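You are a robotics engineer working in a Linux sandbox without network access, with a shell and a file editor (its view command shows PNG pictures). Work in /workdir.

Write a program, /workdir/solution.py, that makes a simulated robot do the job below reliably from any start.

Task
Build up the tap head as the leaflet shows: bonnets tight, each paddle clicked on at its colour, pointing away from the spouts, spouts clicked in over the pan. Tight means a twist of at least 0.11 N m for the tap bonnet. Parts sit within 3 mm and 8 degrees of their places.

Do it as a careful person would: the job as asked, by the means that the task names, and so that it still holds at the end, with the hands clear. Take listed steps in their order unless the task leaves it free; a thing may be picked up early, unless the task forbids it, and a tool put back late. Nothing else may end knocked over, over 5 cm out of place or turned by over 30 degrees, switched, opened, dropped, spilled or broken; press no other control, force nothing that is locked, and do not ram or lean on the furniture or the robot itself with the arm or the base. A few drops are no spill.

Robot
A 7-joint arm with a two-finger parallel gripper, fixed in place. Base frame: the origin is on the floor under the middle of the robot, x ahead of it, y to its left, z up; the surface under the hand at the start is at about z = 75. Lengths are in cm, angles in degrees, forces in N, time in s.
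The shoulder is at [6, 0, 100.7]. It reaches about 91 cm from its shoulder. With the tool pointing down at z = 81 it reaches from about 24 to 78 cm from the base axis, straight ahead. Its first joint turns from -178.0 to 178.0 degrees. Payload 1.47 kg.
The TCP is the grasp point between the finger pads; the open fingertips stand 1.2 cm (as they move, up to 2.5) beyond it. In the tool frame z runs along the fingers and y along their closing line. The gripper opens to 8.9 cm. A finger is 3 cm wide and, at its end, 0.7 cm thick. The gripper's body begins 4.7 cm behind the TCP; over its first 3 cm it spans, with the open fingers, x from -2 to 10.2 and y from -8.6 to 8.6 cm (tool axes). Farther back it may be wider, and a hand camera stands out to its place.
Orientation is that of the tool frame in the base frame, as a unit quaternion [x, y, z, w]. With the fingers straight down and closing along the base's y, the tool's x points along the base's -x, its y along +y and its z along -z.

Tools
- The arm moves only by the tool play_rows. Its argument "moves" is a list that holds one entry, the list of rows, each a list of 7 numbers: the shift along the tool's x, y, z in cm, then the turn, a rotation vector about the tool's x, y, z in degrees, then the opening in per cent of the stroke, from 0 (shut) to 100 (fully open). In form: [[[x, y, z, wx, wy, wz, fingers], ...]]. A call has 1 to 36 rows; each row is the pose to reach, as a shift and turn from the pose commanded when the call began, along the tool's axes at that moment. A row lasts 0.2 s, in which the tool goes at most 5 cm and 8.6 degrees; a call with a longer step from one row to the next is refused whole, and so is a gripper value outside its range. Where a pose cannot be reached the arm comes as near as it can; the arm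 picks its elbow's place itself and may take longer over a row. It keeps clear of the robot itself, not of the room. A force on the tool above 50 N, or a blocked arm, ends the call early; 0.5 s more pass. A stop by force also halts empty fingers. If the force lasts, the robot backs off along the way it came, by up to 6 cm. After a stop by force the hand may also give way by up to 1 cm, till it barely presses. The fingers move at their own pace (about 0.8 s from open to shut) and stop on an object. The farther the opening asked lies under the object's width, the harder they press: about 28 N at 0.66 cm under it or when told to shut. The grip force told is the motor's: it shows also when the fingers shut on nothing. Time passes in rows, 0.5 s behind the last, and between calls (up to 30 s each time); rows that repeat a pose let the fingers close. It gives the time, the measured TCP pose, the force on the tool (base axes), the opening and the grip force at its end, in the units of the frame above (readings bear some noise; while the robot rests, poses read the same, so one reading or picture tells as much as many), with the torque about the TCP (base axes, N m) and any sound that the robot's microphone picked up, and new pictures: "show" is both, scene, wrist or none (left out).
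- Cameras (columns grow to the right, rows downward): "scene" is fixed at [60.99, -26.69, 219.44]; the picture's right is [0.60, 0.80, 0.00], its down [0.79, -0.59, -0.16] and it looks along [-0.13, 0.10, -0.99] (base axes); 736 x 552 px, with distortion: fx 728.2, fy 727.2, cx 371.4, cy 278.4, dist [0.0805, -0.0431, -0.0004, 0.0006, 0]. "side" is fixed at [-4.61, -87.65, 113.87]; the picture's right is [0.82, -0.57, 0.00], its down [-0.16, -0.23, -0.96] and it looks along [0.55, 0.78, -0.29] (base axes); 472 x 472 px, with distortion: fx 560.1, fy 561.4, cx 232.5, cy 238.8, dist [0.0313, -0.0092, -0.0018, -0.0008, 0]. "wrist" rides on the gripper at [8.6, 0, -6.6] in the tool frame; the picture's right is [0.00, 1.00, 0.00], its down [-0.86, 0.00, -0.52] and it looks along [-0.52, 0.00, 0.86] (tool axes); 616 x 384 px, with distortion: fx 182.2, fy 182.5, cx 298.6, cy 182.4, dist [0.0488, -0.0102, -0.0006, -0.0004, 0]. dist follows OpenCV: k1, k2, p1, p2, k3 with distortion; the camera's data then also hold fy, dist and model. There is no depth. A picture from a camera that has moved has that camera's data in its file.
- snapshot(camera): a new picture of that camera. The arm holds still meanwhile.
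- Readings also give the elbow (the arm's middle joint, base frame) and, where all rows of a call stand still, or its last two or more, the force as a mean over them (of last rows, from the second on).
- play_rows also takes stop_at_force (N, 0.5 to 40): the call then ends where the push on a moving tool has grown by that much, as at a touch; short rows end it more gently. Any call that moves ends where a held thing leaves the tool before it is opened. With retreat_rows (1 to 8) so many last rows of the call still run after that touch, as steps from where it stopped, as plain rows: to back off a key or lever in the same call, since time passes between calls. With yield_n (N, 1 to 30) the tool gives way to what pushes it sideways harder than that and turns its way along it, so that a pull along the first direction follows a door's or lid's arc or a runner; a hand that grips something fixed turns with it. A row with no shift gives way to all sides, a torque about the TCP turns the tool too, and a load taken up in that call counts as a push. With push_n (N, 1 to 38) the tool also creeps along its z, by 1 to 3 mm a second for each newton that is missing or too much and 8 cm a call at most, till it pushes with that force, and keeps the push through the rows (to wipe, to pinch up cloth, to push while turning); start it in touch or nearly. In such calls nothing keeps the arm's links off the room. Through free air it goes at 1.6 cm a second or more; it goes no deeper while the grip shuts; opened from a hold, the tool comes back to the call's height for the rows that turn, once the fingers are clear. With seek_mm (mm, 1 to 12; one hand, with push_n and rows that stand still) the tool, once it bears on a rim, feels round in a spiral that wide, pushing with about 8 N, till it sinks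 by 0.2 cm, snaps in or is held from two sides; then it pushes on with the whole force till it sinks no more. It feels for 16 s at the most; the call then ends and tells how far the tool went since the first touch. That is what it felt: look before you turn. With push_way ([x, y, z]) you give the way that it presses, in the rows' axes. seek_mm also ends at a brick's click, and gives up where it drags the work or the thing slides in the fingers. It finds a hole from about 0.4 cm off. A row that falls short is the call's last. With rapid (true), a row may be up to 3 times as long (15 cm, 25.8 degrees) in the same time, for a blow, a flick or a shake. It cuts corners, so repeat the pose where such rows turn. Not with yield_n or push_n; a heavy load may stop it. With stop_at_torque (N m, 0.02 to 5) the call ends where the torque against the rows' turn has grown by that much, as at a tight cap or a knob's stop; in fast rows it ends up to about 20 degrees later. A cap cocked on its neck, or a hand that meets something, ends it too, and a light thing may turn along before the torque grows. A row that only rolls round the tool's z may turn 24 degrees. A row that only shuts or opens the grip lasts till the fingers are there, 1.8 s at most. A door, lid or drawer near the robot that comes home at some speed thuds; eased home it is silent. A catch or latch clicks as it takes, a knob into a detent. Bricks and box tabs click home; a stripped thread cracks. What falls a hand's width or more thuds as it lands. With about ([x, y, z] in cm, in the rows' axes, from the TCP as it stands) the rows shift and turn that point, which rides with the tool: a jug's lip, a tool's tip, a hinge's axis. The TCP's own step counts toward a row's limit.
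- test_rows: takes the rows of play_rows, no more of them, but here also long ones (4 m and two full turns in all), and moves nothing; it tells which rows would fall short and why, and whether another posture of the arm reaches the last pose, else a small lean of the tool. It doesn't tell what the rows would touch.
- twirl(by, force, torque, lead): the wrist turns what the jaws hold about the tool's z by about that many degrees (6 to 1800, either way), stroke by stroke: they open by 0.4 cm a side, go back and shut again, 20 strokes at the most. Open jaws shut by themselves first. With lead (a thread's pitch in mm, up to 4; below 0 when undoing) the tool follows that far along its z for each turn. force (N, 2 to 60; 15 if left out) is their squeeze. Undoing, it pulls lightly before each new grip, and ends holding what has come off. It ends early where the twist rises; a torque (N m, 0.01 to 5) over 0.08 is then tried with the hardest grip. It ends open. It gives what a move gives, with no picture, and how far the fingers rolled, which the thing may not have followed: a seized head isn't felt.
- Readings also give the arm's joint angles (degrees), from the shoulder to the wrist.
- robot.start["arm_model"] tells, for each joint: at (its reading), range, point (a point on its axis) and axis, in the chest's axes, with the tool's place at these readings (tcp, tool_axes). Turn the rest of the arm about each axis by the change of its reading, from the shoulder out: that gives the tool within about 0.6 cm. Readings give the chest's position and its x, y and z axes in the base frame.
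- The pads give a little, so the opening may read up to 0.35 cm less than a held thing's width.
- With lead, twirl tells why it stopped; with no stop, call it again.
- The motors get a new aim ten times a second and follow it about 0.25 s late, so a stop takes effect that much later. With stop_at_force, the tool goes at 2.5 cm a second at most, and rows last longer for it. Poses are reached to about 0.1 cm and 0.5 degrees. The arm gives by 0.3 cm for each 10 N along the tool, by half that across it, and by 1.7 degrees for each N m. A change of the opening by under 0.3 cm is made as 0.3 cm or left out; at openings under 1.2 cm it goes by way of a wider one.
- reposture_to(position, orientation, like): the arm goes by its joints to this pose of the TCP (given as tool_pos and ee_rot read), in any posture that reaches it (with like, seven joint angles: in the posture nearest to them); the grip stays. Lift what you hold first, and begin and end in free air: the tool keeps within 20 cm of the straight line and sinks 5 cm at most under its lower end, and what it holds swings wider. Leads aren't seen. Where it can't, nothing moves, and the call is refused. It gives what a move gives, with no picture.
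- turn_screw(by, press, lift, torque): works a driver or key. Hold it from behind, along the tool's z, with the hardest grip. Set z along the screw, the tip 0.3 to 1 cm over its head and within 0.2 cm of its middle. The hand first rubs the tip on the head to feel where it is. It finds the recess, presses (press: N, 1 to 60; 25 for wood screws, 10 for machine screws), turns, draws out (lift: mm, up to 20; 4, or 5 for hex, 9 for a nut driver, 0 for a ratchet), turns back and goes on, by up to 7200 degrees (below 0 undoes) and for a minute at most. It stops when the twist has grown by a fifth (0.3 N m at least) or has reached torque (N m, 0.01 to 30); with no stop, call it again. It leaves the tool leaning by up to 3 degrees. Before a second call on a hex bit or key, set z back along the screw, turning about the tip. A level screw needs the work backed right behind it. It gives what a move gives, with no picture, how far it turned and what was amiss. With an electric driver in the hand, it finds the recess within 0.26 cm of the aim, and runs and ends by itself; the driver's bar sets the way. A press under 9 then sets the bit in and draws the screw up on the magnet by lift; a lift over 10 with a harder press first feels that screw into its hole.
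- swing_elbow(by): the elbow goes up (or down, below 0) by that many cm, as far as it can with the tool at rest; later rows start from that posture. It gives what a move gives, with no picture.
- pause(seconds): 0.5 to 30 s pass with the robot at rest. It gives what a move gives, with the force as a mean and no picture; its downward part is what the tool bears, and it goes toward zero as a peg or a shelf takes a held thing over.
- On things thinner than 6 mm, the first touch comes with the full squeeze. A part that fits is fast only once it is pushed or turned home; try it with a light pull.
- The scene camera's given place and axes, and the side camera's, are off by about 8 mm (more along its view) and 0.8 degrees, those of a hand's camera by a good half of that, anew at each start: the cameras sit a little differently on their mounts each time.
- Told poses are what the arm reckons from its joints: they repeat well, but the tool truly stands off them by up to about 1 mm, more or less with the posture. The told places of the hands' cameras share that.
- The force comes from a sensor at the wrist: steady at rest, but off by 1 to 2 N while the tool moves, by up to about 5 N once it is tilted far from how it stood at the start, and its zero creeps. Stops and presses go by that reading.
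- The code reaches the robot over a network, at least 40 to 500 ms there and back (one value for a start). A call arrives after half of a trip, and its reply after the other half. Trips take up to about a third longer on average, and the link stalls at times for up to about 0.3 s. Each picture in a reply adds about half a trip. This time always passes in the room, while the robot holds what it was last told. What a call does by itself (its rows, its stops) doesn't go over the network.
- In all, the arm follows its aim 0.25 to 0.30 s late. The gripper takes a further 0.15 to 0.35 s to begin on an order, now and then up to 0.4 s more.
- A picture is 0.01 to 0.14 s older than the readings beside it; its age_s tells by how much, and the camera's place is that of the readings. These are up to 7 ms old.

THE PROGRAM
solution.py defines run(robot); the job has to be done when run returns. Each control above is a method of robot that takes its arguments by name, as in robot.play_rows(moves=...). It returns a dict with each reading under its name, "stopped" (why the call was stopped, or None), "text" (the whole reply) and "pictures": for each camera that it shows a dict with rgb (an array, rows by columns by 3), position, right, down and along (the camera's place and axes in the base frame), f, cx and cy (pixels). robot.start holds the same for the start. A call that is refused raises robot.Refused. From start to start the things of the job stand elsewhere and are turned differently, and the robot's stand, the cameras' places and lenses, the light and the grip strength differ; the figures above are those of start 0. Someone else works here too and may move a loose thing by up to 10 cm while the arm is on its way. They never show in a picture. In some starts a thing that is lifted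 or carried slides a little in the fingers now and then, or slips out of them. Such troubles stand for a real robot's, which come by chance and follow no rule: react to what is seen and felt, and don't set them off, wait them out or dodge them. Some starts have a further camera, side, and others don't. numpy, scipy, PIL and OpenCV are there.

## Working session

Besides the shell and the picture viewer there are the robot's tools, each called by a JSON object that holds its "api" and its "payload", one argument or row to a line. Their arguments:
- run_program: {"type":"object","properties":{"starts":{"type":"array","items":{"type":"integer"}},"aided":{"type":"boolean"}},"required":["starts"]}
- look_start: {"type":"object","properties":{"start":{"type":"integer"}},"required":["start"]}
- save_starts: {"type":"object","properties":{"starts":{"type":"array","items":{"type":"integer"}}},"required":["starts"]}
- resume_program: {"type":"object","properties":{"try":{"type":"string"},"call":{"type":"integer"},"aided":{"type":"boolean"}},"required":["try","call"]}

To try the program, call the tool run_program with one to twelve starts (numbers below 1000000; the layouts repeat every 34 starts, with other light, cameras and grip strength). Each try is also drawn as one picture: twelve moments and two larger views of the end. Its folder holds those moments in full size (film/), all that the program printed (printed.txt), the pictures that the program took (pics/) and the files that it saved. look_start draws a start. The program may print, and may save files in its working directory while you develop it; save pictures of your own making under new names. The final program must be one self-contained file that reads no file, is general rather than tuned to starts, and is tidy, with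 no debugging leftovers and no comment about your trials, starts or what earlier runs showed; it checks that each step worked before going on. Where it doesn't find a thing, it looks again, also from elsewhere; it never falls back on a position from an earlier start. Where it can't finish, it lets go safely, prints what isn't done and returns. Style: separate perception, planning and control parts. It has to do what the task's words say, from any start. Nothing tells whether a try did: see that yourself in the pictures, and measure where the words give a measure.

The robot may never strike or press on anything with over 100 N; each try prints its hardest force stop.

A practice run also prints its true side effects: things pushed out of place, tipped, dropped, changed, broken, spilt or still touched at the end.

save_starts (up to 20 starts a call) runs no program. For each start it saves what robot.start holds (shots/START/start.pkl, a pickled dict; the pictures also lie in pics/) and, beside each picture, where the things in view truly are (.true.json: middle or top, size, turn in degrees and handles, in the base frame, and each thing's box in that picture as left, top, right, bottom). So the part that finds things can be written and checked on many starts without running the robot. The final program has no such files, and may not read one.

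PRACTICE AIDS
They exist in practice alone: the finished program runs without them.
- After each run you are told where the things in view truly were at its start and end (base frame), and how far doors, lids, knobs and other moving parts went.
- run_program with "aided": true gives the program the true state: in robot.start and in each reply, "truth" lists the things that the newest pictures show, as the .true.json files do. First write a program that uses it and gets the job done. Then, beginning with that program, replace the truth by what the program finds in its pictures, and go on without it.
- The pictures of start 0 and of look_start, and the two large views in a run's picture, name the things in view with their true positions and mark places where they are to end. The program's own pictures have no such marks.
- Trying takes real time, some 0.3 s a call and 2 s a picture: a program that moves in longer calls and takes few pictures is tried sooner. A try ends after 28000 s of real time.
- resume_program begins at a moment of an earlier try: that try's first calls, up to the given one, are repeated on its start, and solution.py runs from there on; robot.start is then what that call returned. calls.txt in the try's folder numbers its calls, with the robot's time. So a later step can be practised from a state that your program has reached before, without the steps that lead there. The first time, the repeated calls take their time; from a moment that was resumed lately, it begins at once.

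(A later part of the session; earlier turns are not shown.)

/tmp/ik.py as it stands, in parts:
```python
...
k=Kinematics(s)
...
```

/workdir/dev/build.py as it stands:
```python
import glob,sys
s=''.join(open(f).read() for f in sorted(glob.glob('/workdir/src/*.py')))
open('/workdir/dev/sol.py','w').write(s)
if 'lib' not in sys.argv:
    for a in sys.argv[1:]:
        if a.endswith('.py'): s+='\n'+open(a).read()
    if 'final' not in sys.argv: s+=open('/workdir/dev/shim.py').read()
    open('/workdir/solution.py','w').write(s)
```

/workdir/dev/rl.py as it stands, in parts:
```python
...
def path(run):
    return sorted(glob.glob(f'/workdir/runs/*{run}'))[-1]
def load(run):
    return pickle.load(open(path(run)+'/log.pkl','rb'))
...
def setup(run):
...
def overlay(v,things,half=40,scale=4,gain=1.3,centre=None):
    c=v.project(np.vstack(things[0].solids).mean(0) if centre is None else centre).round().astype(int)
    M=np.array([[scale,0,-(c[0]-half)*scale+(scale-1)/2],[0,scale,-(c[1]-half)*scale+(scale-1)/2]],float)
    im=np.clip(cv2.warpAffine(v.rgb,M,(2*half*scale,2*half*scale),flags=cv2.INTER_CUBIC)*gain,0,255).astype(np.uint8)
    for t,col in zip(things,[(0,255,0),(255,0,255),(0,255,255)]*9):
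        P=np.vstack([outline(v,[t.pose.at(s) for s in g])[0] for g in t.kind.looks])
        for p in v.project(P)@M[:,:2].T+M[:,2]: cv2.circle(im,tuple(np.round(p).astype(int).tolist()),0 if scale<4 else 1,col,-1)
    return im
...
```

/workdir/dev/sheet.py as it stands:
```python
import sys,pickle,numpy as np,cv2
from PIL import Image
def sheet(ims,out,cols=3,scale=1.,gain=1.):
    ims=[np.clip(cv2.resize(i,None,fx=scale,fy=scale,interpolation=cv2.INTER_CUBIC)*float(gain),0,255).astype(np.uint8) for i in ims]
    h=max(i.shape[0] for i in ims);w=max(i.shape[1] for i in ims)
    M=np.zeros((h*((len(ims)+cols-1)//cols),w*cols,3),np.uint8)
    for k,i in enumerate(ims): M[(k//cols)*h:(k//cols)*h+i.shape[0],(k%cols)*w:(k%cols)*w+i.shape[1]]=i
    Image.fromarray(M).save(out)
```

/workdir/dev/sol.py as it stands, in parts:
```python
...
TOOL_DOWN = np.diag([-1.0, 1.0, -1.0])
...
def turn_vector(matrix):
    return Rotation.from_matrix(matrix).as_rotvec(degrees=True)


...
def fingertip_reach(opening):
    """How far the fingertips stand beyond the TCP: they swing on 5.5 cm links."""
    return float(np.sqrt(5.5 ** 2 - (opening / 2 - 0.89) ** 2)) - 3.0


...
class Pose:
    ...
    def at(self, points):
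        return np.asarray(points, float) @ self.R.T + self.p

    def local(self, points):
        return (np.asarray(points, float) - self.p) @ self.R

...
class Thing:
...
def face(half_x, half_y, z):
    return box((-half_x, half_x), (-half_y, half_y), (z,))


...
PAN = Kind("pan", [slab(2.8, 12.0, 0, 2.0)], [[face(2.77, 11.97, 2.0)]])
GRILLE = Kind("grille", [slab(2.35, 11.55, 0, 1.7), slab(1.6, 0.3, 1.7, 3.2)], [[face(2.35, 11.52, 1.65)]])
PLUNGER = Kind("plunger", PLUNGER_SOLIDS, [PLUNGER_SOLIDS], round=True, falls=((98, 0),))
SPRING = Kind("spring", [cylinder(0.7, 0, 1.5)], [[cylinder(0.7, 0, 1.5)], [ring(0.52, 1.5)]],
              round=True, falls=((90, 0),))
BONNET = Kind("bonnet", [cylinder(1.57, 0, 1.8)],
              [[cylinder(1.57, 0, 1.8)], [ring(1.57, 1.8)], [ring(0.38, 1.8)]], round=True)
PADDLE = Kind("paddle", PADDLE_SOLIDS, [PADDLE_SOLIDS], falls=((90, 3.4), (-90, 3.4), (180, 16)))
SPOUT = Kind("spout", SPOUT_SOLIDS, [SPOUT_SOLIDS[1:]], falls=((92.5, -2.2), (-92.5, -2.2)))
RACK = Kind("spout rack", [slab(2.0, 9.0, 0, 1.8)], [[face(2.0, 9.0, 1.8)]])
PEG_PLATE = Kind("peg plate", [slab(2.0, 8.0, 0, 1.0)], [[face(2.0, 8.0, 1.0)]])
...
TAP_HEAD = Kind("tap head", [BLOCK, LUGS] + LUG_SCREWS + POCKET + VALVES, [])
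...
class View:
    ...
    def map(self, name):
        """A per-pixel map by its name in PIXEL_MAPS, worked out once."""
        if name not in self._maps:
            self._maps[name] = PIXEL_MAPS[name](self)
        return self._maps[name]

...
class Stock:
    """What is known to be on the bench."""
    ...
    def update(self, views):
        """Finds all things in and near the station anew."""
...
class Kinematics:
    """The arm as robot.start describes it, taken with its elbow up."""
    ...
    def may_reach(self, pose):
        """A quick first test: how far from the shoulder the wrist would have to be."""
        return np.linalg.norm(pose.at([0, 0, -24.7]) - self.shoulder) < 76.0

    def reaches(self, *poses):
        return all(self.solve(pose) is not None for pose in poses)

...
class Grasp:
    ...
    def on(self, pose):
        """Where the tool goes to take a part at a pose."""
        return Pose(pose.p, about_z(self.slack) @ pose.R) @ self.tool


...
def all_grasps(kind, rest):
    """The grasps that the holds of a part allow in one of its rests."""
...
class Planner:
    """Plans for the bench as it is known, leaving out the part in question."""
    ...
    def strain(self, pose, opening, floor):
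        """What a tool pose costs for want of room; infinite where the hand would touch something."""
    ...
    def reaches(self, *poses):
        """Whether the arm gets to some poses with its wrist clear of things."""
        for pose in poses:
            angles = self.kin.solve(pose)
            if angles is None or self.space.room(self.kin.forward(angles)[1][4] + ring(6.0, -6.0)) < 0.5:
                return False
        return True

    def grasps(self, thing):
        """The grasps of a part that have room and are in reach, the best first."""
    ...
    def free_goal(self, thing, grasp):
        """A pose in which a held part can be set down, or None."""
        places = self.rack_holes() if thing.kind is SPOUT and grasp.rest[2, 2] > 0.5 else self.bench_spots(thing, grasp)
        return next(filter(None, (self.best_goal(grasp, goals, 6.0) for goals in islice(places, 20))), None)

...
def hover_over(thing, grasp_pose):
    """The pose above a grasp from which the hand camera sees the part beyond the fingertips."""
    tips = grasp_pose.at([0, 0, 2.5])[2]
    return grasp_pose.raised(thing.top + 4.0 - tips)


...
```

```bash
cd /workdir && cat src/25_fit.py src/35_check.py dev/inject.py dev/shim.py dev/rl.py; sed -n 1,40p dev/resume.py
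```

```text
# =============================================================================
# Perception: fitting a thing's outline to pictures
# =============================================================================

def outline(view, solids):
    """Points on the outline of some convex solids that a view shows, and their outward pixel directions."""
    eye = view.camera.p

    def flatten(points):
        return (points[:, :2] - eye[:2]) / np.maximum(eye[2] - points[:, 2:], 0.5) * view.focal[0]

    hulls = [solid[cv2.convexHull(flatten(solid).astype(np.float32), returnPoints=False)[:, 0]] for solid in solids]
    points, normals = [], []
    for hull in hulls:
        loop = np.vstack([hull, hull[:1]])
        lengths = np.r_[0, np.cumsum(np.linalg.norm(np.diff(flatten(loop), axis=0), axis=1))]
        marks = np.arange(0.7, lengths[-1] - 0.1, 1.5)
        here, ahead = (np.stack([np.interp(m, lengths, c) for c in loop.T], 1) for m in (marks, marks + 0.1))
        bare = np.ones(len(here), bool)
        for other in hulls:
            if other is not hull:
                corners = flatten(other)
                sides = np.roll(corners, -1, 0) - corners
                inward = sides[:, ::-1] * [-1, 1] / (np.linalg.norm(sides, axis=1, keepdims=True) + 1e-9)
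                bare &= (flatten(here) @ inward.T - (corners * inward).sum(1)).min(1) < -0.3
        along = view.project(ahead) - view.project(here)
        points.append(here[bare])
        normals.append((along[:, ::-1] * [-1, 1] / (np.linalg.norm(along, axis=1, keepdims=True) + 1e-9))[bare])
    points, normals = np.vstack(points), np.vstack(normals)
    pixels = view.project(points)
    shown = np.all([lookup(view.map("open"), pixels + t * normals) > 0.99 for t in (-2, 3)], 0)
    return points[shown], normals[shown]


def edge_profiles(view, pixels, normals, offsets):
    """How much each offset along each normal looks like an edge; changes of hue count most."""
    inner, outer = (lookup(view.rgb, pixels[:, None] + normals[:, None] * (offsets + shift)[:, None])
                    for shift in (-0.9, 0.9))
    grey = (inner - outer).mean(-1, keepdims=True)
    contrast = np.linalg.norm(inner - outer - grey, axis=-1) + 0.3 * np.abs(grey[..., 0])
    return np.tanh(contrast / (0.25 * view.map("level")))


def fit_outline(kind, pose, views, freedoms, rounds=2):
    """Moves a pose till the thing's outline lies on edges. Gives the pose and how well edges bear it out.

    Each freedom is (shift, turn) in the base frame: the farthest that the pose may be off in that way.
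    """
    def moved(pose, amounts):
        shift, spin = np.tensordot(amounts, freedoms, 1)
        return Pose(pose.p + shift, turn(spin) @ pose.R)

    freedoms = np.array(freedoms, float)
    count, support = len(freedoms), 0.0
    if count < 4:
        lattice, sizes = np.array(list(product(np.linspace(-1, 1, 9), repeat=count))), (1.0, 0.3, 0.09)
    else:
        lattice, sizes = np.random.default_rng(0).uniform(-1, 1, (1500, count)), np.geomspace(0.7, 0.07, 6)
        lattice[0] = 0.0
    for _ in range(rounds):
        seen = []
        for view in views:
            points, normals = map(np.vstack, zip(*(outline(view, [pose.at(s) for s in group]) for group in kind.looks)))
            pixels, own = view.project(points), pose.local(points)
            slopes = [((view.project(moved(pose, 0.1 * e).at(own)) - pixels) * normals).sum(1) * 10 for e in np.eye(count)]
            seen.append((view, pixels, normals, np.array(slopes).T))
        slopes = np.vstack([s[3] for s in seen])
        if len(slopes) < 10:
            return pose, 0.0
        reach = np.ceil(1.4 * np.abs(slopes).sum(1).max())
        offsets = np.arange(-reach, reach + 0.1, 0.25)
        edges = np.vstack([edge_profiles(*s[:3], offsets) for s in seen if len(s[1])]).astype(np.float32)
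        amounts = np.zeros(count)
        for size in sizes:
            blur = max(2.4, size * np.percentile(np.abs(slopes), 90) * 0.7)
            smooth = cv2.GaussianBlur(edges, (0, 0), blur, sigmaY=1e-3)
            trials = amounts + size * lattice
            columns = np.clip(np.round((trials @ slopes.T + reach) * 4).astype(int), 0, len(offsets) - 1)
            scores = smooth[np.arange(len(slopes)), columns].mean(1)
            best = np.argmax(scores - 0.005 * (trials ** 2).sum(1))
            amounts, support = trials[best], float(scores[best])
        pose, freedoms = moved(pose, amounts), freedoms * 0.4
    return pose, support


def on_bench(kind, upright, shift, spin):
    """The freedoms of a thing that rests on something level."""
    still = np.zeros(3)
    ways = [([shift, 0, 0], still), ([0, shift, 0], still)]
    return ways if kind.round and upright else ways + [(still, spin * UP)]


def in_space(thing, shift):
    """The freedoms of a thing that may lie in any way; it turns about its middle."""
    lever = thing.middle - thing.pose.p
    angle = shift / np.linalg.norm(np.vstack(thing.solids) - thing.middle, axis=1).max()
    return [(shift * axis, np.zeros(3)) for axis in np.eye(3)] \
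        + [(np.cross(lever, angle * axis), np.degrees(angle * axis)) for axis in np.eye(3)]


def support_of(thing, view):
    """How well a view bears out a thing's pose. A long thing's ends must show as well as its sides."""
    pose, support = fit_outline(thing.kind, thing.pose, [view], on_bench(thing.kind, True, 0.08, 0.3), 1)
    if thing.kind in (PAN, GRILLE):
        points, normals = outline(view, [pose.at(solid) for solid in thing.kind.looks[0]])
        ends = np.abs(pose.local(points)[:, 0]) < thing.kind.looks[0][0][:, 0].max() - 0.3
        if ends.sum() > 8:
            edges = edge_profiles(view, view.project(points[ends]), normals[ends], np.arange(-1.0, 1.1, 0.5))
            print("   ends", round(support, 2), round(float(edges.mean(0).max()), 2))  # DEV
            return min(support, float(edges.mean(0).max()))
    return support



# =============================================================================
# Perception: whether a part is at its place on the head
# =============================================================================

def rim(half_x, half_y, z):
    """Points along the four sides of a rectangle, as many on each."""
    along = np.linspace(-0.8, 0.8, 12)
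    return np.array([point for t in along for side in (-1, 1)
                     for point in ([side * half_x, t * half_y, z], [t * half_x, side * half_y, z])])


SLOTS = [(side, k * 1.16) for side in (-1, 1) for k in range(-9, 10) if k]
SHADING = {                                      # points that are lighter than their partners when seen from above
    PAN: (rim(2.62, 11.82, 2.0), rim(2.42, 11.6, 2.0)),
    GRILLE: (np.array([[side * x, y + dy, 1.8] for side, y in SLOTS for x, dy in ((2.0, 0), (1.6, 0.45), (1.6, -0.45))]),
             np.array([[side * x, y + dy, 1.8] for side, y in SLOTS for x, dy in ((1.7, 0), (1.6, 0.13), (1.6, -0.13))])),
}


def match_shading(thing, view, reach):
    """The pan or the grille at the pose, within some reach, at which its shading shows best."""
    light = np.log(view.map("light") + 0.1 * view.map("level"))

    def score(pose):
        lighter, darker = (view.sample(light, pose.at(points)) for points in SHADING[thing.kind])
        return float(np.tanh((lighter - darker) / 0.3).mean())

    pose = thing.pose
    for size in (reach, reach / 4):
        steps = np.linspace(-size, size, 7)
        pose = max((pose @ Pose.flat(x, y, 0, 3 * yaw) for x, y, yaw in product(steps, steps, steps[::3])), key=score)
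    return replace(thing, pose=pose, support=score(pose))


def fitted_part(part, view):
    """The part as a view from above shows it at or close by its place, or None."""
    def light(radius):
        return np.median(view.sample(view.map("light"), part.pose.at(ring(radius, 0.3))))

    if part.kind in (PLUNGER, SPRING):
        cup = part.pose.at(np.vstack([ring(radius, 1.0 if part.kind is PLUNGER else -0.2) for radius in (0.5, 0.6, 0.7)]))
        cup_shows = (view.sample(view.map("tint"), cup)[:, 1] > 0.25).mean() > 0.52
        return part if cup_shows == (part.kind is PLUNGER) else None
    if part.kind is BONNET:
        return part if light(0.78) > 0.75 * light(1.05) else None
    if part.kind in SHADING:
        seen = match_shading(part, view, 0.55)
    else:
        seen = replace(part)
        seen.pose, seen.support = fit_outline(part.kind, part.pose, [view], [(np.zeros(3), 20 * UP)])
    print("  fitted", part.name, round(seen.support, 2), part.pose.local(seen.pose.p).round(2), round(wrap(seen.pose.yaw - part.pose.yaw), 1))  # DEV
    return seen if seen.support > {PAN: 0.56, GRILLE: 0.3, PADDLE: 0.5, SPOUT: 0.27}[part.kind] else None



# ---- dev: deliberate drops, to test the recovery ----
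_ODDS = dict(pan=.3, grille=.3, plunger=.3, spring=.2, bonnet=.25, paddle=.3, spout=.5)
_rng = None; _count = {}
_carry = Handler.carry
def _dropping(self, pose, height):
    global _rng
    _rng = _rng or np.random.default_rng(int(1e4 * abs(self.stock.head.pose.p[0] * 977)) % 99991)
    name = self.part.kind.name; fitting = pose.p[2] > 75.4
    if fitting and not self.arm.job.again and _rng.random() < _ODDS[name]:
        load = [skin(replace(self.part, pose=self.grasp.tool.inverse()).solids, 1.5)]
        path = self.planner().route(self.arm.aim, (pose @ self.grasp.tool).raised(height), self.arm.wrist, self.arm.opening, load)
        far = np.cumsum([0] + [np.linalg.norm(a.p - b.p) + 0.3 for a, b in zip(path, path[1:])])
        k = int(np.searchsorted(far, _rng.random() * far[-1]))
        if k: self.arm.follow(path[:k])
        self.arm.grip = self.arm.opening + 1.2; self.arm.follow(path[k:k + 5] + [path[min(k + 4, len(path) - 1)]] * 2); self.arm.set_grip(self.arm.grip); self.arm.set_grip(self.arm.grip)
        self.holding = lambda: (self.__dict__.pop('holding'), False)[1]
        raise Trouble(f'INJECTED drop at {self.stock.head.pose.local(self.arm.pose.p).round()}')
    return _carry(self, pose, height)
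Handler.carry = _dropping
_init = Job.__init__
def _init2(self, robot): _init(self, robot); self.arm.job = self
Job.__init__ = _init2
Job.TRIES = 4


# ---- development recorder (not part of the final program) ----
import pickle as _pickle, time as _time, traceback as _tb, sys as _sys
class _Recorder:
    def __init__(self, robot):
        self._r = robot; self.start = robot.start; self.Refused = robot.Refused
        self.log = [("start", {}, self._pack(robot.start), "")]
    def _pack(self, r):
        r = dict(r)
        r["pictures"] = {c: {**p, "rgb": cv2.imencode(".png", np.asarray(p["rgb"]))[1]} for c, p in (r.get("pictures") or {}).items()}
        return r
    def __getattr__(self, name):
        def call(**kw):
            r = getattr(self._r, name)(**kw)
            where = ">".join(f.name for f in _tb.extract_stack()[:-1] if f.filename.endswith("solution.py"))
            self.log.append((name, kw, self._pack(r), where))
            return r
        return call
_run = run
def run(robot):
    rec = _Recorder(robot); t = _time.time()
    import builtins, io
    lines = []; real = builtins.print
    def quiet(*a, **k):
        s = io.StringIO(); real(*a, file=s, **k); lines.append(f"[{len(rec.log)-1}] " + s.getvalue())
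    builtins.print = quiet
    try:
        _run(rec)
    except SystemExit:
        pass
    finally:
        builtins.print = real
        _pickle.dump(rec.log, open("log.pkl", "wb")); open("out.txt", "w").write("".join(lines))
        print("real", round(_time.time() - t), "cpu", round(_time.process_time()), "|", lines[-1][:200] if lines else "")
def DEV_dump(hands, part, views, changes, found):
    th = lambda t: t and (t.kind.name, t.pose.p, t.pose.R, t.colour, t.support)
    rec = hands.arm.robot; n = len(rec.log) - 1; rig = hands.arm.rig
    snaps = [i for i, e in enumerate(rec.log) if e[0] == 'snapshot'][-len(views):] if views else []
    olds = [(o.told.p, o.told.R, np.asarray(o.picture)) for o in hands.retaken[-4:]]
    _pickle.dump(dict(part=th(part), snaps=snaps, changes=[(255 * c).astype(np.uint8) for c in changes], found=th(found), olds=olds,
                      things=[th(t) for t in hands.stock.things], rig=[rig.error.p, rig.error.R, rig.mount.p, rig.mount.R, rig.wood, rig.white]), open(f'trace_{n:04d}.pkl', 'wb'))
    T = [t for i in snaps for t in rec.log[i][2].get('truth') or [] if part.kind.name in t['name'] and part.colour in t['name']]
    t = min(T, key=lambda t: np.linalg.norm(t['centre'] - (found or part).middle), default=None)
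    print('  traced', part.name, part.middle.round(), '->', found and (found.middle.round(1), round(float(np.degrees(np.arccos(found.pose.R[2, 2])))), round(found.support, 2)), 'true', t and (t['centre'], t['tilt']))
"""helpers to load run logs"""
import sys,pickle,glob; sys.path.insert(0,'/workdir/dev')
import numpy as np,cv2
import sol
from sol import *
from sheet import sheet
def path(run):
    return sorted(glob.glob(f'/workdir/runs/*{run}'))[-1]
def load(run):
    return pickle.load(open(path(run)+'/log.pkl','rb'))
def pic(r,c='wrist'):
    p=dict(r['pictures'][c]); p['rgb']=cv2.imdecode(p['rgb'],1); return p
def views(log,rig=None):
    s=log[0][2]
    rig=rig or Rig(told_tool(s).inverse()@told_camera(s['pictures']['wrist']))
    out=[];op=s['opening']
    for i,(n,kw,r,w) in enumerate(log):
        op=r.get('opening',op)
        if 'wrist' in r['pictures']:
            v=View(pic(r),op,rig); v.i=i; v.where=w; v.truth=r.get('truth'); out.append(v)
    return out,rig
SH=np.array([6,0,100.7])
def setup(run):
    log=load(run); vs,rig=views(log)
    f=path(run)+'/calib.pkl'
    import os
    if os.path.exists(f):
        rig.error,rig.wood,rig.white,rig.mount,hp,hc=[Pose(*x) if isinstance(x,list) else x for x in pickle.load(open(f,'rb'))]; head=Head(hp,hc)
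    else:
        cal=[v for v in vs if 'calibrate' in v.where][-8:]
        ms=[]
        for v in cal:
            ms.append(told_tool(log[v.i-1][2]).inverse()@v.told)
        rig.mount=Pose(np.mean([m.p for m in ms],0),Rotation.from_matrix([m.R for m in ms]).mean().as_matrix())
        head=find_head(cal[0],SH); m=calibrate(cal,head,rig); learn_colours(cal,head,rig)
        pickle.dump([[x.p,x.R] if isinstance(x,Pose) else x for x in (rig.error,rig.wood,rig.white,rig.mount,head.pose,head.colours)],open(f,'wb'))
    for v in vs: v.forget()
    return log,vs,rig,head
def truths(vs):
    T={}
    for v in vs:
        for t in v.truth or []: T[(t['name'],tuple(t['centre']))]=t
    return list(T.values())
SURV=['014_start1','014_start10']+[f'015_start{k}' for k in (36,39,45,48,50,55,58,59,62,66,34)]
def true_thing(t):
    n=t['name']; c=np.array(t['centre']); z=t['foot_top_z'][0]; y=t['yaw']; d=lambda a: about_z(a)[:,0]
    if t['tilt']>45:
        k={'tap spring':SPRING}.get(n)
        if k is None: return None
        return Thing(k,k.laid(1,Pose.flat(c[0],c[1],c[2]-.7,y+180)))
    if 'pan' in n: return Thing(PAN,Pose.flat(c[0],c[1],z,y+90))
    if 'grille' in n: return Thing(GRILLE,Pose.flat(c[0],c[1],z,y+90))
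    if 'plunger' in n: return Thing(PLUNGER,Pose.flat(c[0],c[1],z))
    if 'spring' in n: return Thing(SPRING,Pose.flat(c[0],c[1],z))
    if 'bonnet' in n: return Thing(BONNET,Pose.flat(c[0],c[1],z))
    if 'paddle' in n: c=c-1.85*d(y+90); return Thing(PADDLE,Pose.flat(c[0],c[1],z,y+90),n.split()[0])
    if 'spout' in n:
        c=c-2.85*d(y-90); R=about_z(y+90)@turn([0,-3,0]); return Thing(SPOUT,Pose(np.r_[c[:2],z]+0.1*d(y+90),R))
def overlay(v,things,half=40,scale=4,gain=1.3,centre=None):
    c=v.project(np.vstack(things[0].solids).mean(0) if centre is None else centre).round().astype(int)
    M=np.array([[scale,0,-(c[0]-half)*scale+(scale-1)/2],[0,scale,-(c[1]-half)*scale+(scale-1)/2]],float)
    im=np.clip(cv2.warpAffine(v.rgb,M,(2*half*scale,2*half*scale),flags=cv2.INTER_CUBIC)*gain,0,255).astype(np.uint8)
    for t,col in zip(things,[(0,255,0),(255,0,255),(0,255,255)]*9):
        P=np.vstack([outline(v,[t.pose.at(s) for s in g])[0] for g in t.kind.looks])
        for p in v.project(P)@M[:,:2].T+M[:,2]: cv2.circle(im,tuple(np.round(p).astype(int).tolist()),0 if scale<4 else 1,col,-1)
    return im
def near_views(vs,p,dmax=38,steep=.6):
    out=[v for v in vs if np.linalg.norm(v.camera.p-p)<dmax and unit(v.camera.p-p)[2]>steep and (v.sample(v.map('open'),p+ring(1.2,0.5,6))>.99).all()]
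    return sorted(out,key=lambda v:np.linalg.norm(v.camera.p-p))
def stock_of(run):
    log,vs,rig,head=setup(run); sv=[v for v in vs if 'survey' in v.where or 'calibrate' in v.where][:18]
    st=Stock(head,[Thing(TAP_HEAD,head.pose)]); st.update(sv); return st,Kinematics(log[0][2]),[t for t in map(true_thing,truths(sv)) if t],rig

# ---- dev: resume a recorded try with the job's state rebuilt ----
import pickle as _pk, glob as _gl
def resumed_job(robot, name, first):
    d = sorted(_gl.glob(f'/workdir/runs/*{name}'))[-1]
    start = dict(_pk.load(open(d + '/log.pkl', 'rb'))[0][2]); now = robot.start
    robot.start = start; job = Job(robot); robot.start = now
    arm, rig = job.arm, job.arm.rig
    rig.error, rig.wood, rig.white, rig.mount, hp, hc = [Pose(*x) if isinstance(x, list) else x for x in _pk.load(open(d + '/calib.pkl', 'rb'))]
    arm.mounts = [rig.mount] * 30; arm.reading = now; arm.aim = told_tool(now); arm.grip = now['opening'] - (1.0 if now['grip_force'] > 5 else 0)
    job.head = job.scout.head = Head(hp, hc); job.stock = Stock(job.head, [Thing(TAP_HEAD, hp)], unknown=np.zeros(Grid.SHAPE, np.float32)); job.hands = Handler(arm, job.stock)
    steps = job.steps()
    while steps and first not in steps[0][0]:
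        what, step = steps.pop(0)
        if what.startswith('fitting'): job.stock.fixed.append(step.args[0])
        if what.startswith('tight'): step.args[0].pose = step.args[0].pose.raised(THREAD_END_Z - THREAD_START_Z)
    return job, steps
def run(robot):
    name, first, *count = open('/workdir/dev/resume.txt').read().strip().split('|')
    job, steps = resumed_job(robot, name, first)
    if 'experiment' in globals(): return experiment(job, steps)
    job.hands.free_the_hand(); job.look_round()
    for step in steps[:int(count[0]) if count else 99]:
        if not job.persist(*step): break
    job.stand_clear(); print('resumed run ends')
```

```bash
cd /workdir && ls runs/ | tail -12; ls runs/026_start170; for k in 170 171; do echo == $k; grep -n -E "While|traced|took|seen|DROP|drop" runs/026_start$k/out.txt | cut -c1-170 | tail -32; done
```

```text
025_start174
025_start175
025_start176
025_start177
026_start166
026_start167
026_start170
026_start171
026_start172
026_start173
026_start174
026_start175
calls.txt
film
film.png
log.pkl
out.txt
pics
printed.txt
solution.py
trace_0155.pkl
trace_0189.pkl
trace_0258.pkl
trace_0320.pkl
== 170
10:[69]   took pan 0 5.61 23.2 [ 27.  26.  78.   0.  -0. 249.]
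16:[84]   seen grille 0.25 [ 0.65 -0.74] [ 36.28 -28.92  75.01]
18:[87]   seen grille 0.27 [ 0.02 -0.04] [ 36.29 -28.96  75.01]
19:[89]   took grille 0 0.0 17.7 [ 42. -44.  79.   0.  -0. 193.]
20:[89] While fitting the grille: the grille was not gripped well
23:[115]   seen grille 0.55 [-0.02 -0.02] [ 33.81 -33.04  75.01]
25:[118]   seen grille 0.56 [ 0.   -0.01] [ 33.81 -33.05  75.01]
26:[120]   took grille 0 0.6 22.2 [ 43. -50.  79.   0.  -0. 199.]
30:[133]   seen plunger 0.64 [ 0.   -0.06] [61.57 32.5  75.01]
31:[136]   seen plunger 0.55 [ 0.   -0.01] [61.57 32.49 75.01]
32:[138]   took plunger 0 0.57 21.1 [ 64.  30.  80.   0.  -0. 180.]
33:[144] While fitting the plunger of the red valve: INJECTED drop at [ 2. 13. 14.]
34:[155]   traced plunger [58.  9. 86.] -> (array([64. , 17.1, 75.9]), 100, 0.67) true ([63.8, 17.0, 75.6], 98)
35:[179]   seen plunger 0.62 [0.07 0.02] [64.5  15.03 76.03]
36:[179] While fitting the plunger of the red valve: the plunger cannot be got at
37:[189]   traced plunger [64. 17. 76.] -> (array([64. , 17.1, 75.8]), 100, 0.63) true ([63.8, 17.0, 75.6], 98)
38:[214]   seen plunger 0.62 [ 0.03 -0.07] [65.85 25.12 75.01]
39:[217]   seen plunger 0.53 [0. 0.] [65.85 25.12 75.01]
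40:[219]   took plunger 0 0.57 21.9 [ 65.  23.  80.   0.  -0. 184.]
43:[231]   seen plunger 0.54 [-0.02 -0.08] [72.33 19.01 75.01]
44:[234]   seen plunger 0.6 [-0.01 -0.01] [72.32 19.   75.01]
45:[236]   took plunger 0 0.57 21.6 [ 69.  16.  80.   0.  -0. 281.]
48:[248]   seen plunger 0.65 [-0.   -0.02] [64.53 15.   75.98]
49:[248] While fitting the plunger of the blue valve: the plunger cannot be got at
50:[258]   traced plunger [64. 17. 76.] -> (array([63.9, 17.1, 75.7]), 89, 0.67) true ([63.8, 17.0, 75.6], 98)
51:[283]   seen plunger 0.74 [ 0.04 -0.18] [47.34 45.27 75.01]
52:[283] While fitting the plunger of the blue valve: the plunger cannot be got at
53:[310]   seen plunger 0.6 [ 0.01 -0.07] [64.58 14.95 75.69]
54:[310] While fitting the plunger of the blue valve: the plunger cannot be got at
55:[320]   traced plunger [64. 17. 76.] -> (array([64. , 17.1, 75.8]), 99, 0.63) true ([63.8, 17.0, 75.6], 98)
56:[346]   seen plunger 0.47 [-0.15 -0.24] [46.26 45.66 75.01]
57:[346] While fitting the plunger of the blue valve: the plunger cannot be got at
== 171
4:[47]   seen pan 0.56 [-0.09  0.08] [28.29 27.21 75.  ]
6:[51]   seen pan 0.57 [0.01 0.06] [28.3  27.27 75.  ]
7:[53]   took pan 0 5.6 28.5 [ 35.  51.  78.   0.  -0. 208.]
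8:[60] While fitting the pan: INJECTED drop at [-16.  10.  10.]
9:[71]   traced pan [35. 21. 83.] -> (array([35.3, 20.6, 76.8]), 13, 0.34) true ([35.2, 20.2, 76.9], 13)
12:[98]   seen pan 0.46 [-0.03 -0.2 ] [35.52 20.34 75.86]
14:[102]   seen pan 0.4 [ 0.01 -0.06] [35.52 20.28 75.88]
15:[104]   took pan 0 5.6 27.5 [ 35.  36.  79. -14.  -4. 228.]
23:[121]   seen grille 0.55 [-0.04 -0.06] [28.66  0.86 75.  ]
25:[124]   seen grille 0.5 [0.01 0.02] [28.67  0.87 75.  ]
26:[126]   took grille 0 0.61 27.4 [ 23.   2.  79.   0.  -0. 177.]
31:[140]   seen plunger 0.54 [-0.05 -0.03] [48.2 41.4 75. ]
32:[143]   seen plunger 0.47 [-0.01 -0.01] [48.2  41.39 75.  ]
33:[145]   took plunger 0 0.55 26.7 [ 59.  44.  80.   0.  -0. 181.]
36:[157]   seen plunger 0.55 [-0.07 -0.17] [57.14 47.76 75.  ]
37:[160]   seen plunger 0.49 [-0.01  0.01] [57.13 47.77 75.  ]
38:[162]   took plunger 0 0.55 27.0 [ 70.  43.  80.   0.  -0. 180.]
42:[175]   seen plunger 0.52 [ 0.02 -0.06] [55.73 19.53 75.  ]
43:[178]   seen plunger 0.5 [-0.01  0.03] [55.72 19.56 75.  ]
44:[180]   took plunger 0 0.55 26.6 [ 54.  21.  80.   0.  -0. 161.]
45:[186] While fitting the plunger of the blue valve: INJECTED drop at [ 2. -4. 17.]
46:[197]   traced plunger [53.  7. 89.] -> (array([52.7,  3.2, 78.5]), 146, 0.53) true ([52.5, 2.3, 79.6], 98)
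47:[221]   seen plunger 0.51 [ 0.01 -0.03] [52.6   4.19 80.22]
48:[221] While fitting the plunger of the blue valve: the plunger cannot be got at
49:[231]   traced plunger [53.  3. 78.] -> (array([53. ,  3.6, 78.3]), 152, 0.44) true ([52.5, 2.3, 79.6], 98)
50:[255]   seen plunger 0.72 [ 0.5  -0.21] [42.65 60.39 75.  ]
51:[258]   seen plunger 0.55 [-0.14 -0.29] [42.51 60.1  75.  ]
52:[259] While fitting the plunger of the blue valve: the fingers met something beside the plunger
53:[286]   seen plunger 0.42 [ 0.01 -0.01] [52.52  4.09 80.13]
54:[286] While fitting the plunger of the blue valve: the plunger cannot be got at
```

```bash
cd /workdir && for k in 172 173 174 175 166 167; do echo == $k; grep -E "While|traced" runs/026_start$k/out.txt | cut -c1-150 ; done
```

```text
== 172
[76] While fitting the grille: INJECTED drop at [-14.  -6.   9.]
[87]   traced grille [42.  5. 81.] -> (array([38.9,  3.5, 78.2]), 63, 0.37) true ([39.7, 4.0, 77.1], 19)
[114] While fitting the grille: the grille is not where it was
[124]   traced grille [39.  4. 78.] -> (array([39.9,  4. , 77. ]), 17, 0.48) true ([39.7, 4.0, 77.1], 19)
[198] While fitting the plunger of the yellow valve: INJECTED drop at [ 3. -2. 17.]
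[209]   traced plunger [58.  9. 89.] -> (array([58. ,  9.1, 81.3]), 0, 0.55) true ([58.0, 9.1, 81.3], 0)
[302] While fitting the spring of the blue valve: the spring is not where it was
[328] While fitting the spring of the blue valve: the spring is not where it was
[382] While fitting the bonnet of the red valve: INJECTED drop at [-8. 29. 17.]
[393]   traced bonnet [47. 40. 90.] -> (array([61.9, 40.4, 75.8]), 1, 0.64) true ([61.9, 40.3, 75.9], 0)
[459] While fitting the bonnet of the yellow valve: INJECTED drop at [ 9. 31. 17.]
[470]   traced bonnet [64. 43. 90.] -> (array([67.7, 44.9, 75.9]), 1, 0.61) true ([67.7, 44.9, 75.9], 0)
[536] While fitting the bonnet of the blue valve: INJECTED drop at [ 5. 12. 17.]
[547]   traced bonnet [60. 23. 90.] -> (array([61.3, 22.5, 75.9]), 2, 0.59) true ([61.4, 22.5, 75.9], 0)
[736] While fitting the spout of the yellow valve: INJECTED drop at [-5. -5. 13.]
[747]   traced spout [48.  6. 85.] -> (array([45.1,  5.6, 78.9]), 101, 0.45) true ([44.3, 5.3, 78.2], 93)
[800] While fitting the spout of the blue valve: the spout was not gripped well
[811]   traced spout [45.  6. 79.] -> (array([44.7,  5.9, 77.9]), 106, 0.39) true ([44.2, 5.5, 77.6], 89)
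[837] While fitting the spout of the blue valve: the spout cannot be got at
[847]   traced spout [45.  6. 78.] -> (array([44.9,  5.8, 77.7]), 88, 0.43) true ([44.2, 5.5, 77.6], 89)
[871] While fitting the spout of the blue valve: the spout cannot be got at
[881]   traced spout [45.  6. 78.] -> (array([44.9,  5.7, 78.2]), 95, 0.43) true ([44.2, 5.5, 77.6], 89)
[905] While fitting the spout of the blue valve: the spout cannot be got at
== 173
[59] While fitting the pan: INJECTED drop at [-14.   5.  10.]
[71]   traced pan [41. 11. 83.] -> (array([39.9, 12.9, 76.2]), 4, 0.32) true ([39.9, 12.7, 76.7], 15)
[97] While fitting the pan: the pan is not where it was
[123] While fitting the pan: the pan is not where it was
[149] While fitting the pan: the pan is not where it was
== 174
[79] While fitting the pan: INJECTED drop at [-11.   1.  10.]
[91]   traced pan [40.  7. 83.] -> (array([37.4,  6.8, 77.1]), 74, 0.41) true ([39.4, 7.6, 77.2], 0)
[117] While fitting the pan: the pan is not where it was
[129]   traced pan [37.  7. 77.] -> (array([39.3,  7.9, 77.1]), 6, 0.41) true ([39.4, 7.6, 77.2], 0)
[257] While fitting the spring of the red valve: INJECTED drop at [-2. 30. 17.]
[268]   traced spring [49. 37. 90.] -> (array([48.6, 37.3, 75.8]), 5, 0.46) true ([48.7, 37.3, 75.7], 0)
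[355] While fitting the bonnet of the red valve: INJECTED drop at [-4. 19. 17.]
[366]   traced bonnet [47. 25. 90.] -> (array([45.8, 26.9, 76.9]), 0, 0.48) true ([45.8, 27.0, 76.9], 0)
[583] While fitting the spout of the red valve: INJECTED drop at [-5.  8. 13.]
[595]   traced spout [43. 15. 85.] -> None true ([45.9, -18.8, 79.3], 3)
[661] While fitting the spout of the yellow valve: INJECTED drop at [-0. -9. 22.]
[672]   traced spout [43. 15. 85.] -> (array([32.1, -0.3, 75.9]), 100, 0.47) true ([32.2, -0.7, 75.7], 93)
[680]   traced spout [48. -4. 94.] -> None true ([43.6, 14.5, 81.6], 0)
[738] While fitting the spout of the yellow valve: the spout is not where it was
[748]   traced spout [48. -4. 94.] -> (array([ 60.9, -10.9,  78.4]), 59, 0.35) true ([63.5, -11.9, 77.3], 96)
[773] While fitting the spout of the yellow valve: the spout is not where it was
[783]   traced spout [ 61. -11.  78.] -> (array([ 63. , -12.5,  77.4]), 111, 0.41) true ([63.5, -11.9, 77.3], 96)
[812] While fitting the spout of the yellow valve: the fingers met something beside the spout
== 175
[58] While fitting the pan: INJECTED drop at [-10.  -0.   8.]
[70]   traced pan [38. 40. 81.] -> None true ([38.5, 39.4, 77.2], 0)
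[114] While fitting the grille: the grille does not show at its place
[127]   traced pan [38. 40. 81.] -> None true ([38.3, 39.5, 76.9], 6)
[135]   traced grille [38. 40. 78.] -> None true ([38.4, 39.9, 78.1], 1)
[181] While fitting the grille: the grille does not show at its place
[191]   traced pan [38. 40. 81.] -> None true ([38.4, 40.0, 76.6], 0)
[199]   traced grille [38. 40. 78.] -> None true ([38.4, 40.2, 77.6], 0)
[207]   traced grille [38. 40. 78.] -> None true ([38.4, 40.2, 77.6], 0)
[249] While fitting the grille: the grille does not show at its place
[259]   traced pan [38. 40. 81.] -> None true ([38.5, 39.9, 76.6], 0)
[267]   traced grille [38. 40. 78.] -> None true ([38.6, 40.0, 77.6], 0)
[275]   traced grille [38. 40. 78.] -> None true ([38.6, 40.0, 77.6], 0)
[283]   traced grille [38. 40. 78.] -> None true ([38.6, 40.0, 77.6], 0)
[325] While fitting the grille: the grille does not show at its place
== 166
[76] While fitting the grille: INJECTED drop at [-12. -15.  17.]
[87]   traced grille [53. -9. 89.] -> (array([ 52.4, -11. ,  77.8]), 161, 0.28) true ([52.3, -11.1, 77.6], 6)
[112] While fitting the grille: the grille is not where it was
[122]   traced grille [ 52. -11.  78.] -> (array([ 49.9, -17.9,  78.2]), 53, 0.35) true ([52.3, -11.1, 77.6], 6)
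[146] While fitting the grille: the grille is not where it was
[156]   traced grille [ 50. -18.  78.] -> (array([ 52.3, -11.2,  77.8]), 171, 0.33) true ([52.3, -11.1, 77.6], 6)
[180] While fitting the grille: the grille cannot be got at
== 167
[108] While fitting the plunger of the red valve: INJECTED drop at [ 0.  8. 14.]
[119]   traced plunger [50. 20. 86.] -> (array([65.3, 23.4, 75.6]), 90, 0.64) true ([65.2, 23.1, 75.6], 98)
[171] While fitting the plunger of the yellow valve: INJECTED drop at [-3.  6. 13.]
[182]   traced plunger [47. 17. 86.] -> (array([39.9, 21.3, 78.4]), 101, 0.71) true ([39.8, 21.4, 78.2], 98)
[206] While fitting the plunger of the yellow valve: the plunger cannot be got at
[216]   traced plunger [40. 21. 78.] -> (array([39.9, 21.4, 78.4]), 99, 0.68) true ([39.8, 21.4, 78.2], 98)
[241] While fitting the plunger of the yellow valve: the plunger cannot be got at
[251]   traced plunger [65. 23. 76.] -> (array([65.3, 23.4, 75.8]), 93, 0.62) true ([65.2, 23.1, 75.6], 98)
[276] While fitting the plunger of the yellow valve: the plunger cannot be got at
```

```bash
cd /workdir && cat >> dev/rl.py <<'EOF'
KINDS={k.name:k for k in (PAN,GRILLE,PLUNGER,SPRING,BONNET,PADDLE,SPOUT,RACK,PEG_PLATE,TAP_HEAD)}
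def untuple(t): return t and t[0] in KINDS and Thing(KINDS[t[0]],Pose(t[1],t[2]),t[3],t[4]) or None
def traced_state(run,n):
    """stock as it was after the look round that followed trace n"""
    log,vs,rig,head=setup(run); d=pickle.load(open(path(run)+f'/trace_{n:04d}.pkl','rb'))
    things=[t for t in map(untuple,d['things']) if t]
    fixed=[t for t in things if t.kind is TAP_HEAD or (t.support==0 and np.abs(head.pose.local(t.pose.p)[:2]).max()<12)]
    found=untuple(d['found']); wit=[v for v in vs if v.i in d['snaps']]
    st=Stock(head,fixed)
    if found: found.witnesses=wit; st.loose.append(found)
    sv=[v for v in vs if v.i>n and 'survey' in v.where][:10]
    if len(sv)==10: st.update(sv)
    return st,Kinematics(log[0][2]),found,wit,vs,d
EOF
python dev/build.py lib; cat > /tmp/a.py <<'EOF'
from rl import *
for run,n in (('026_start170',155),('026_start167',119),('026_start167',182),('026_start171',197)):
    st,kin,f,wit,vs,d=traced_state(run,n)
    print(run,n,f.rest,st.head.pose.local(f.middle).round(1),'bottom',round(f.bottom,2),'axis',f.pose.R[:,2].round(2),'r',np.linalg.norm((f.middle-kin.shoulder)[:2]).round())
    pl=Planner(kin,st,f)
    from collections import Counter
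    c=Counter()
    for g in all_grasps(f.kind,f.rest):
        pose=g.on(f.pose)
        if not kin.may_reach(pose): c['mayreach',g.width]+=1; continue
        tips = pose.at(face(1.5, g.width / 2, fingertip_reach(g.width)))[:, 2].min()
        s=pl.strain(pose,g.opening,min(f.bottom,tips-.1))
        if not np.isfinite(s): c['strain',g.width]+=1; continue
        if not pl.reaches(pose,hover_over(f,pose)): c['reach',g.width]+=1; continue
        c['ok',g.width]+=1
    print(dict(c))
    for g in islice(pl.grasps(f),3): print(g.width,g.cost, pl.free_goal(f,g) is not None, turn_vector(g.on(f.pose).R@TOOL_DOWN.T).round())
EOF
dev/py /tmp/a.py
```

```text
026_start170 155 0 [ 8.5 21.   0.9] bottom 74.95 axis [-0.31  0.93 -0.18] r 60.0
{('strain', 0.6): 2606, ('mayreach', 0.6): 706}
026_start167 119 1 [14.9 12.2  0.6] bottom 74.83 axis [-0.61 -0.79  0.01] r 64.0
{('strain', 0.6): 6, ('strain', 1.6): 98, ('mayreach', 1.6): 10}
026_start167 182 0 [-10.5  10.4   3.4] bottom 77.39 axis [-0.63  0.75 -0.2 ] r 40.0
{('strain', 0.6): 3312}
026_start171 197 1 [ 2.1 -7.9  3.5] bottom 76.3 axis [ 0.14 -0.55 -0.83] r 47.0
{('strain', 0.6): 6, ('strain', 1.6): 108}
```

```bash
cd /workdir && cat dev/sheet.py; cat > /tmp/a.py <<'EOF'
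from rl import *
ims=[]
for run,n in (('026_start173',71),('026_start175',70),('026_start166',87),('026_start172',747),('026_start174',783),('026_start171',197),('026_start174',91),('026_start172',87)):
    log,vs,rig,head=setup(run); d=pickle.load(open(path(run)+f'/trace_{n:04d}.pkl','rb'))
    f=untuple(d['found']) or untuple(d['part']); v=[v for v in vs if v.i in d['snaps']][0]
    half=110 if f.kind in (PAN,GRILLE) else 55
    im=overlay(v,[f],half,2 if half>60 else 4,1.1); ims.append(im)
cv2.imwrite('v/a.png',np.vstack([np.hstack(ims[:4]),np.hstack(ims[4:])])[...,::-1])
EOF
dev/py /tmp/a.py
```

```text
import sys,pickle,numpy as np,cv2
from PIL import Image
def sheet(ims,out,cols=3,scale=1.,gain=1.):
    ims=[np.clip(cv2.resize(i,None,fx=scale,fy=scale,interpolation=cv2.INTER_CUBIC)*float(gain),0,255).astype(np.uint8) for i in ims]
    h=max(i.shape[0] for i in ims);w=max(i.shape[1] for i in ims)
    M=np.zeros((h*((len(ims)+cols-1)//cols),w*cols,3),np.uint8)
    for k,i in enumerate(ims): M[(k//cols)*h:(k//cols)*h+i.shape[0],(k%cols)*w:(k%cols)*w+i.shape[1]]=i
    Image.fromarray(M).save(out)
```

View /workdir/v/a.png

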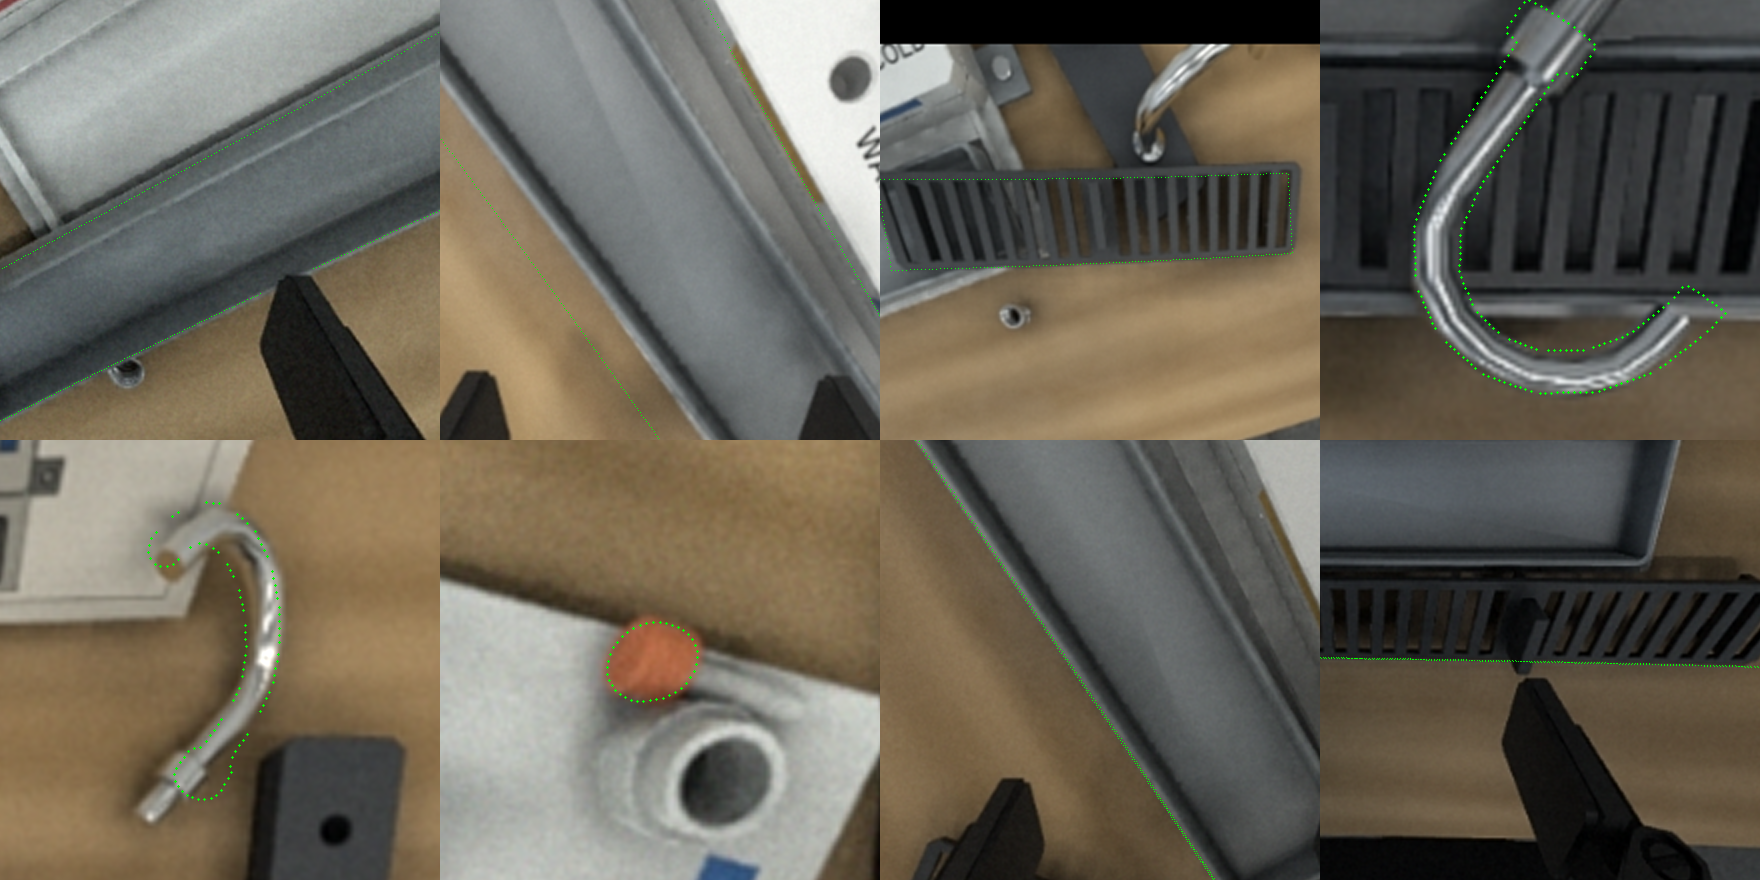

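```bash
cd /workdir && sed -n 5,75p runs/026_start175/out.txt | grep -v traced | cut -c1-130; echo; sed -n 5,30p runs/026_start173/out.txt | cut -c1-130
```

```text
[49]    ends 0.6 0.73
[49]   seen pan 0.6 [0.   0.01] [20.52 40.04 75.01]
[51]   took pan 0 5.59 27.8 [ 43.  70.  78.   0.  -0. 241.]
[52]    ends 0.6 0.75
[58] While fitting the pan: INJECTED drop at [-10.  -0.   8.]
[93]   fitted pan 0.63 [-0.14  0.18  0.  ] 1.7
[93] fitting the grille
[95]    ends 0.54 0.72
[95]   seen grille 0.54 [-0.17 -0.15] [41.74 14.36 75.01]
[98]    ends 0.53 0.72
[98]   seen grille 0.53 [ 0.02 -0.02] [41.76 14.34 75.01]
[100]   took grille 0 0.6 27.1 [ 39.  22.  79.   0.  -0. 199.]
[105]   down True 0.9
[106]   seek [-0.41  0.03  0.47] None
[107]   down True 0.48
[108]   seek [-0.06 -0.27  0.47] None
[114]   fitted grille 0.42 [-0.05 -0.18  0.  ] 0.4
[114] While fitting the grille: the grille does not show at its place
[157]   fitted grille 0.52 [0.37 0.05 0.  ] 0.4
[159]    ends 0.32 0.39
[159]   seen grille 0.32 [-0.24 -1.34] [38.38 38.71 76.01]
[162]    ends 0.35 0.41
[162]   seen grille 0.35 [-0.01  0.01] [38.37 38.72 76.01]
[164]   took grille 0 0.6 27.3 [ 50.  50.  81.   0.  -0. 176.]
[169]   down True 1.13
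[170]   seek [0.09 0.21 1.09] None
[173]   down True 0.71
[174]   seek [-0.91 -0.47 -0.52] None
[181]   fitted grille 0.81 [0.37 0.37 0.  ] -0.4
[181] While fitting the grille: the grille does not show at its place
[229]   fitted grille 0.8 [0.37 0.37 0.  ] -0.4
[231]    ends 0.38 0.52
[231]   seen grille 0.38 [ 0.41 -0.47] [38.8  39.81 76.01]
[234]    ends 0.39 0.47
[234]   seen grille 0.39 [-0.26 -0.26] [38.53 39.55 76.01]
[236]   took grille 0 0.6 26.7 [ 51.  51.  81.   0.  -0. 175.]
[241]   down True 0.37
[242]   seek [-0.56 -0.35 -0.01] None
[249]   fitted grille 0.8 [0.32 0.14 0.  ] -0.4
[249] While fitting the grille: the grille does not show at its place
[305]   fitted grille 0.8 [0.32 0.14 0.  ] -0.4
[307]    ends 0.38 0.44
[307]   seen grille 0.38 [-0.35  0.3 ] [38.17 40.39 76.01]
[310]    ends 0.38 0.35
[310]   seen grille 0.35 [-0.08 -0.41] [38.09 39.98 76.01]
[312]   took grille 0 0.6 27.2 [ 51.  51.  81.   0.  -0. 174.]
[317]   down True 0.43
[318]   seek [-0.34  0.09  0.06] None
[325]   fitted grille 0.81 [0.37 0.18 0.  ] -0.4
[325] While fitting the grille: the grille does not show at its place
[328] Not done: fitting the grille; fitting the plunger of the red valve; fitting the plunger of the yellow valve; fitting the plu

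[50]    ends 0.66 0.86
[50]   seen pan 0.66 [0.   0.06] [31.67 19.43 75.03]
[52]   took pan 0 5.61 22.1 [ 32.  37.  78.   0.  -0. 230.]
[53]    ends 0.66 0.86
[59] While fitting the pan: INJECTED drop at [-14.   5.  10.]
[71]   traced pan [41. 11. 83.] -> (array([39.9, 12.9, 76.2]), 4, 0.32) true ([39.9, 12.7, 76.7], 15)
[95]   fitted pan 0.46 [0.04 0.46 0.  ] -1.2
[97]    ends 0.41 0.22
[97]   seen pan 0.22 [ 0.01 -0.09] [39.72 12.69 75.03]
[97] While fitting the pan: the pan is not where it was
[121]   fitted pan 0.44 [-0.    0.55  0.  ] -1.2
[123]    ends 0.42 0.28
[123]   seen pan 0.28 [-0.08 -0.15] [39.69 12.66 75.03]
[123] While fitting the pan: the pan is not where it was
[147]   fitted pan 0.44 [0.14 0.5  0.  ] 0.0
[149]    ends 0.45 0.25
[149]   seen pan 0.25 [-0.02 -0.22] [39.75 12.67 75.03]
[149] While fitting the pan: the pan is not where it was
[152] Not done: fitting the pan; fitting the grille; fitting the plunger of the red valve; fitting the plunger of the yellow valve
```

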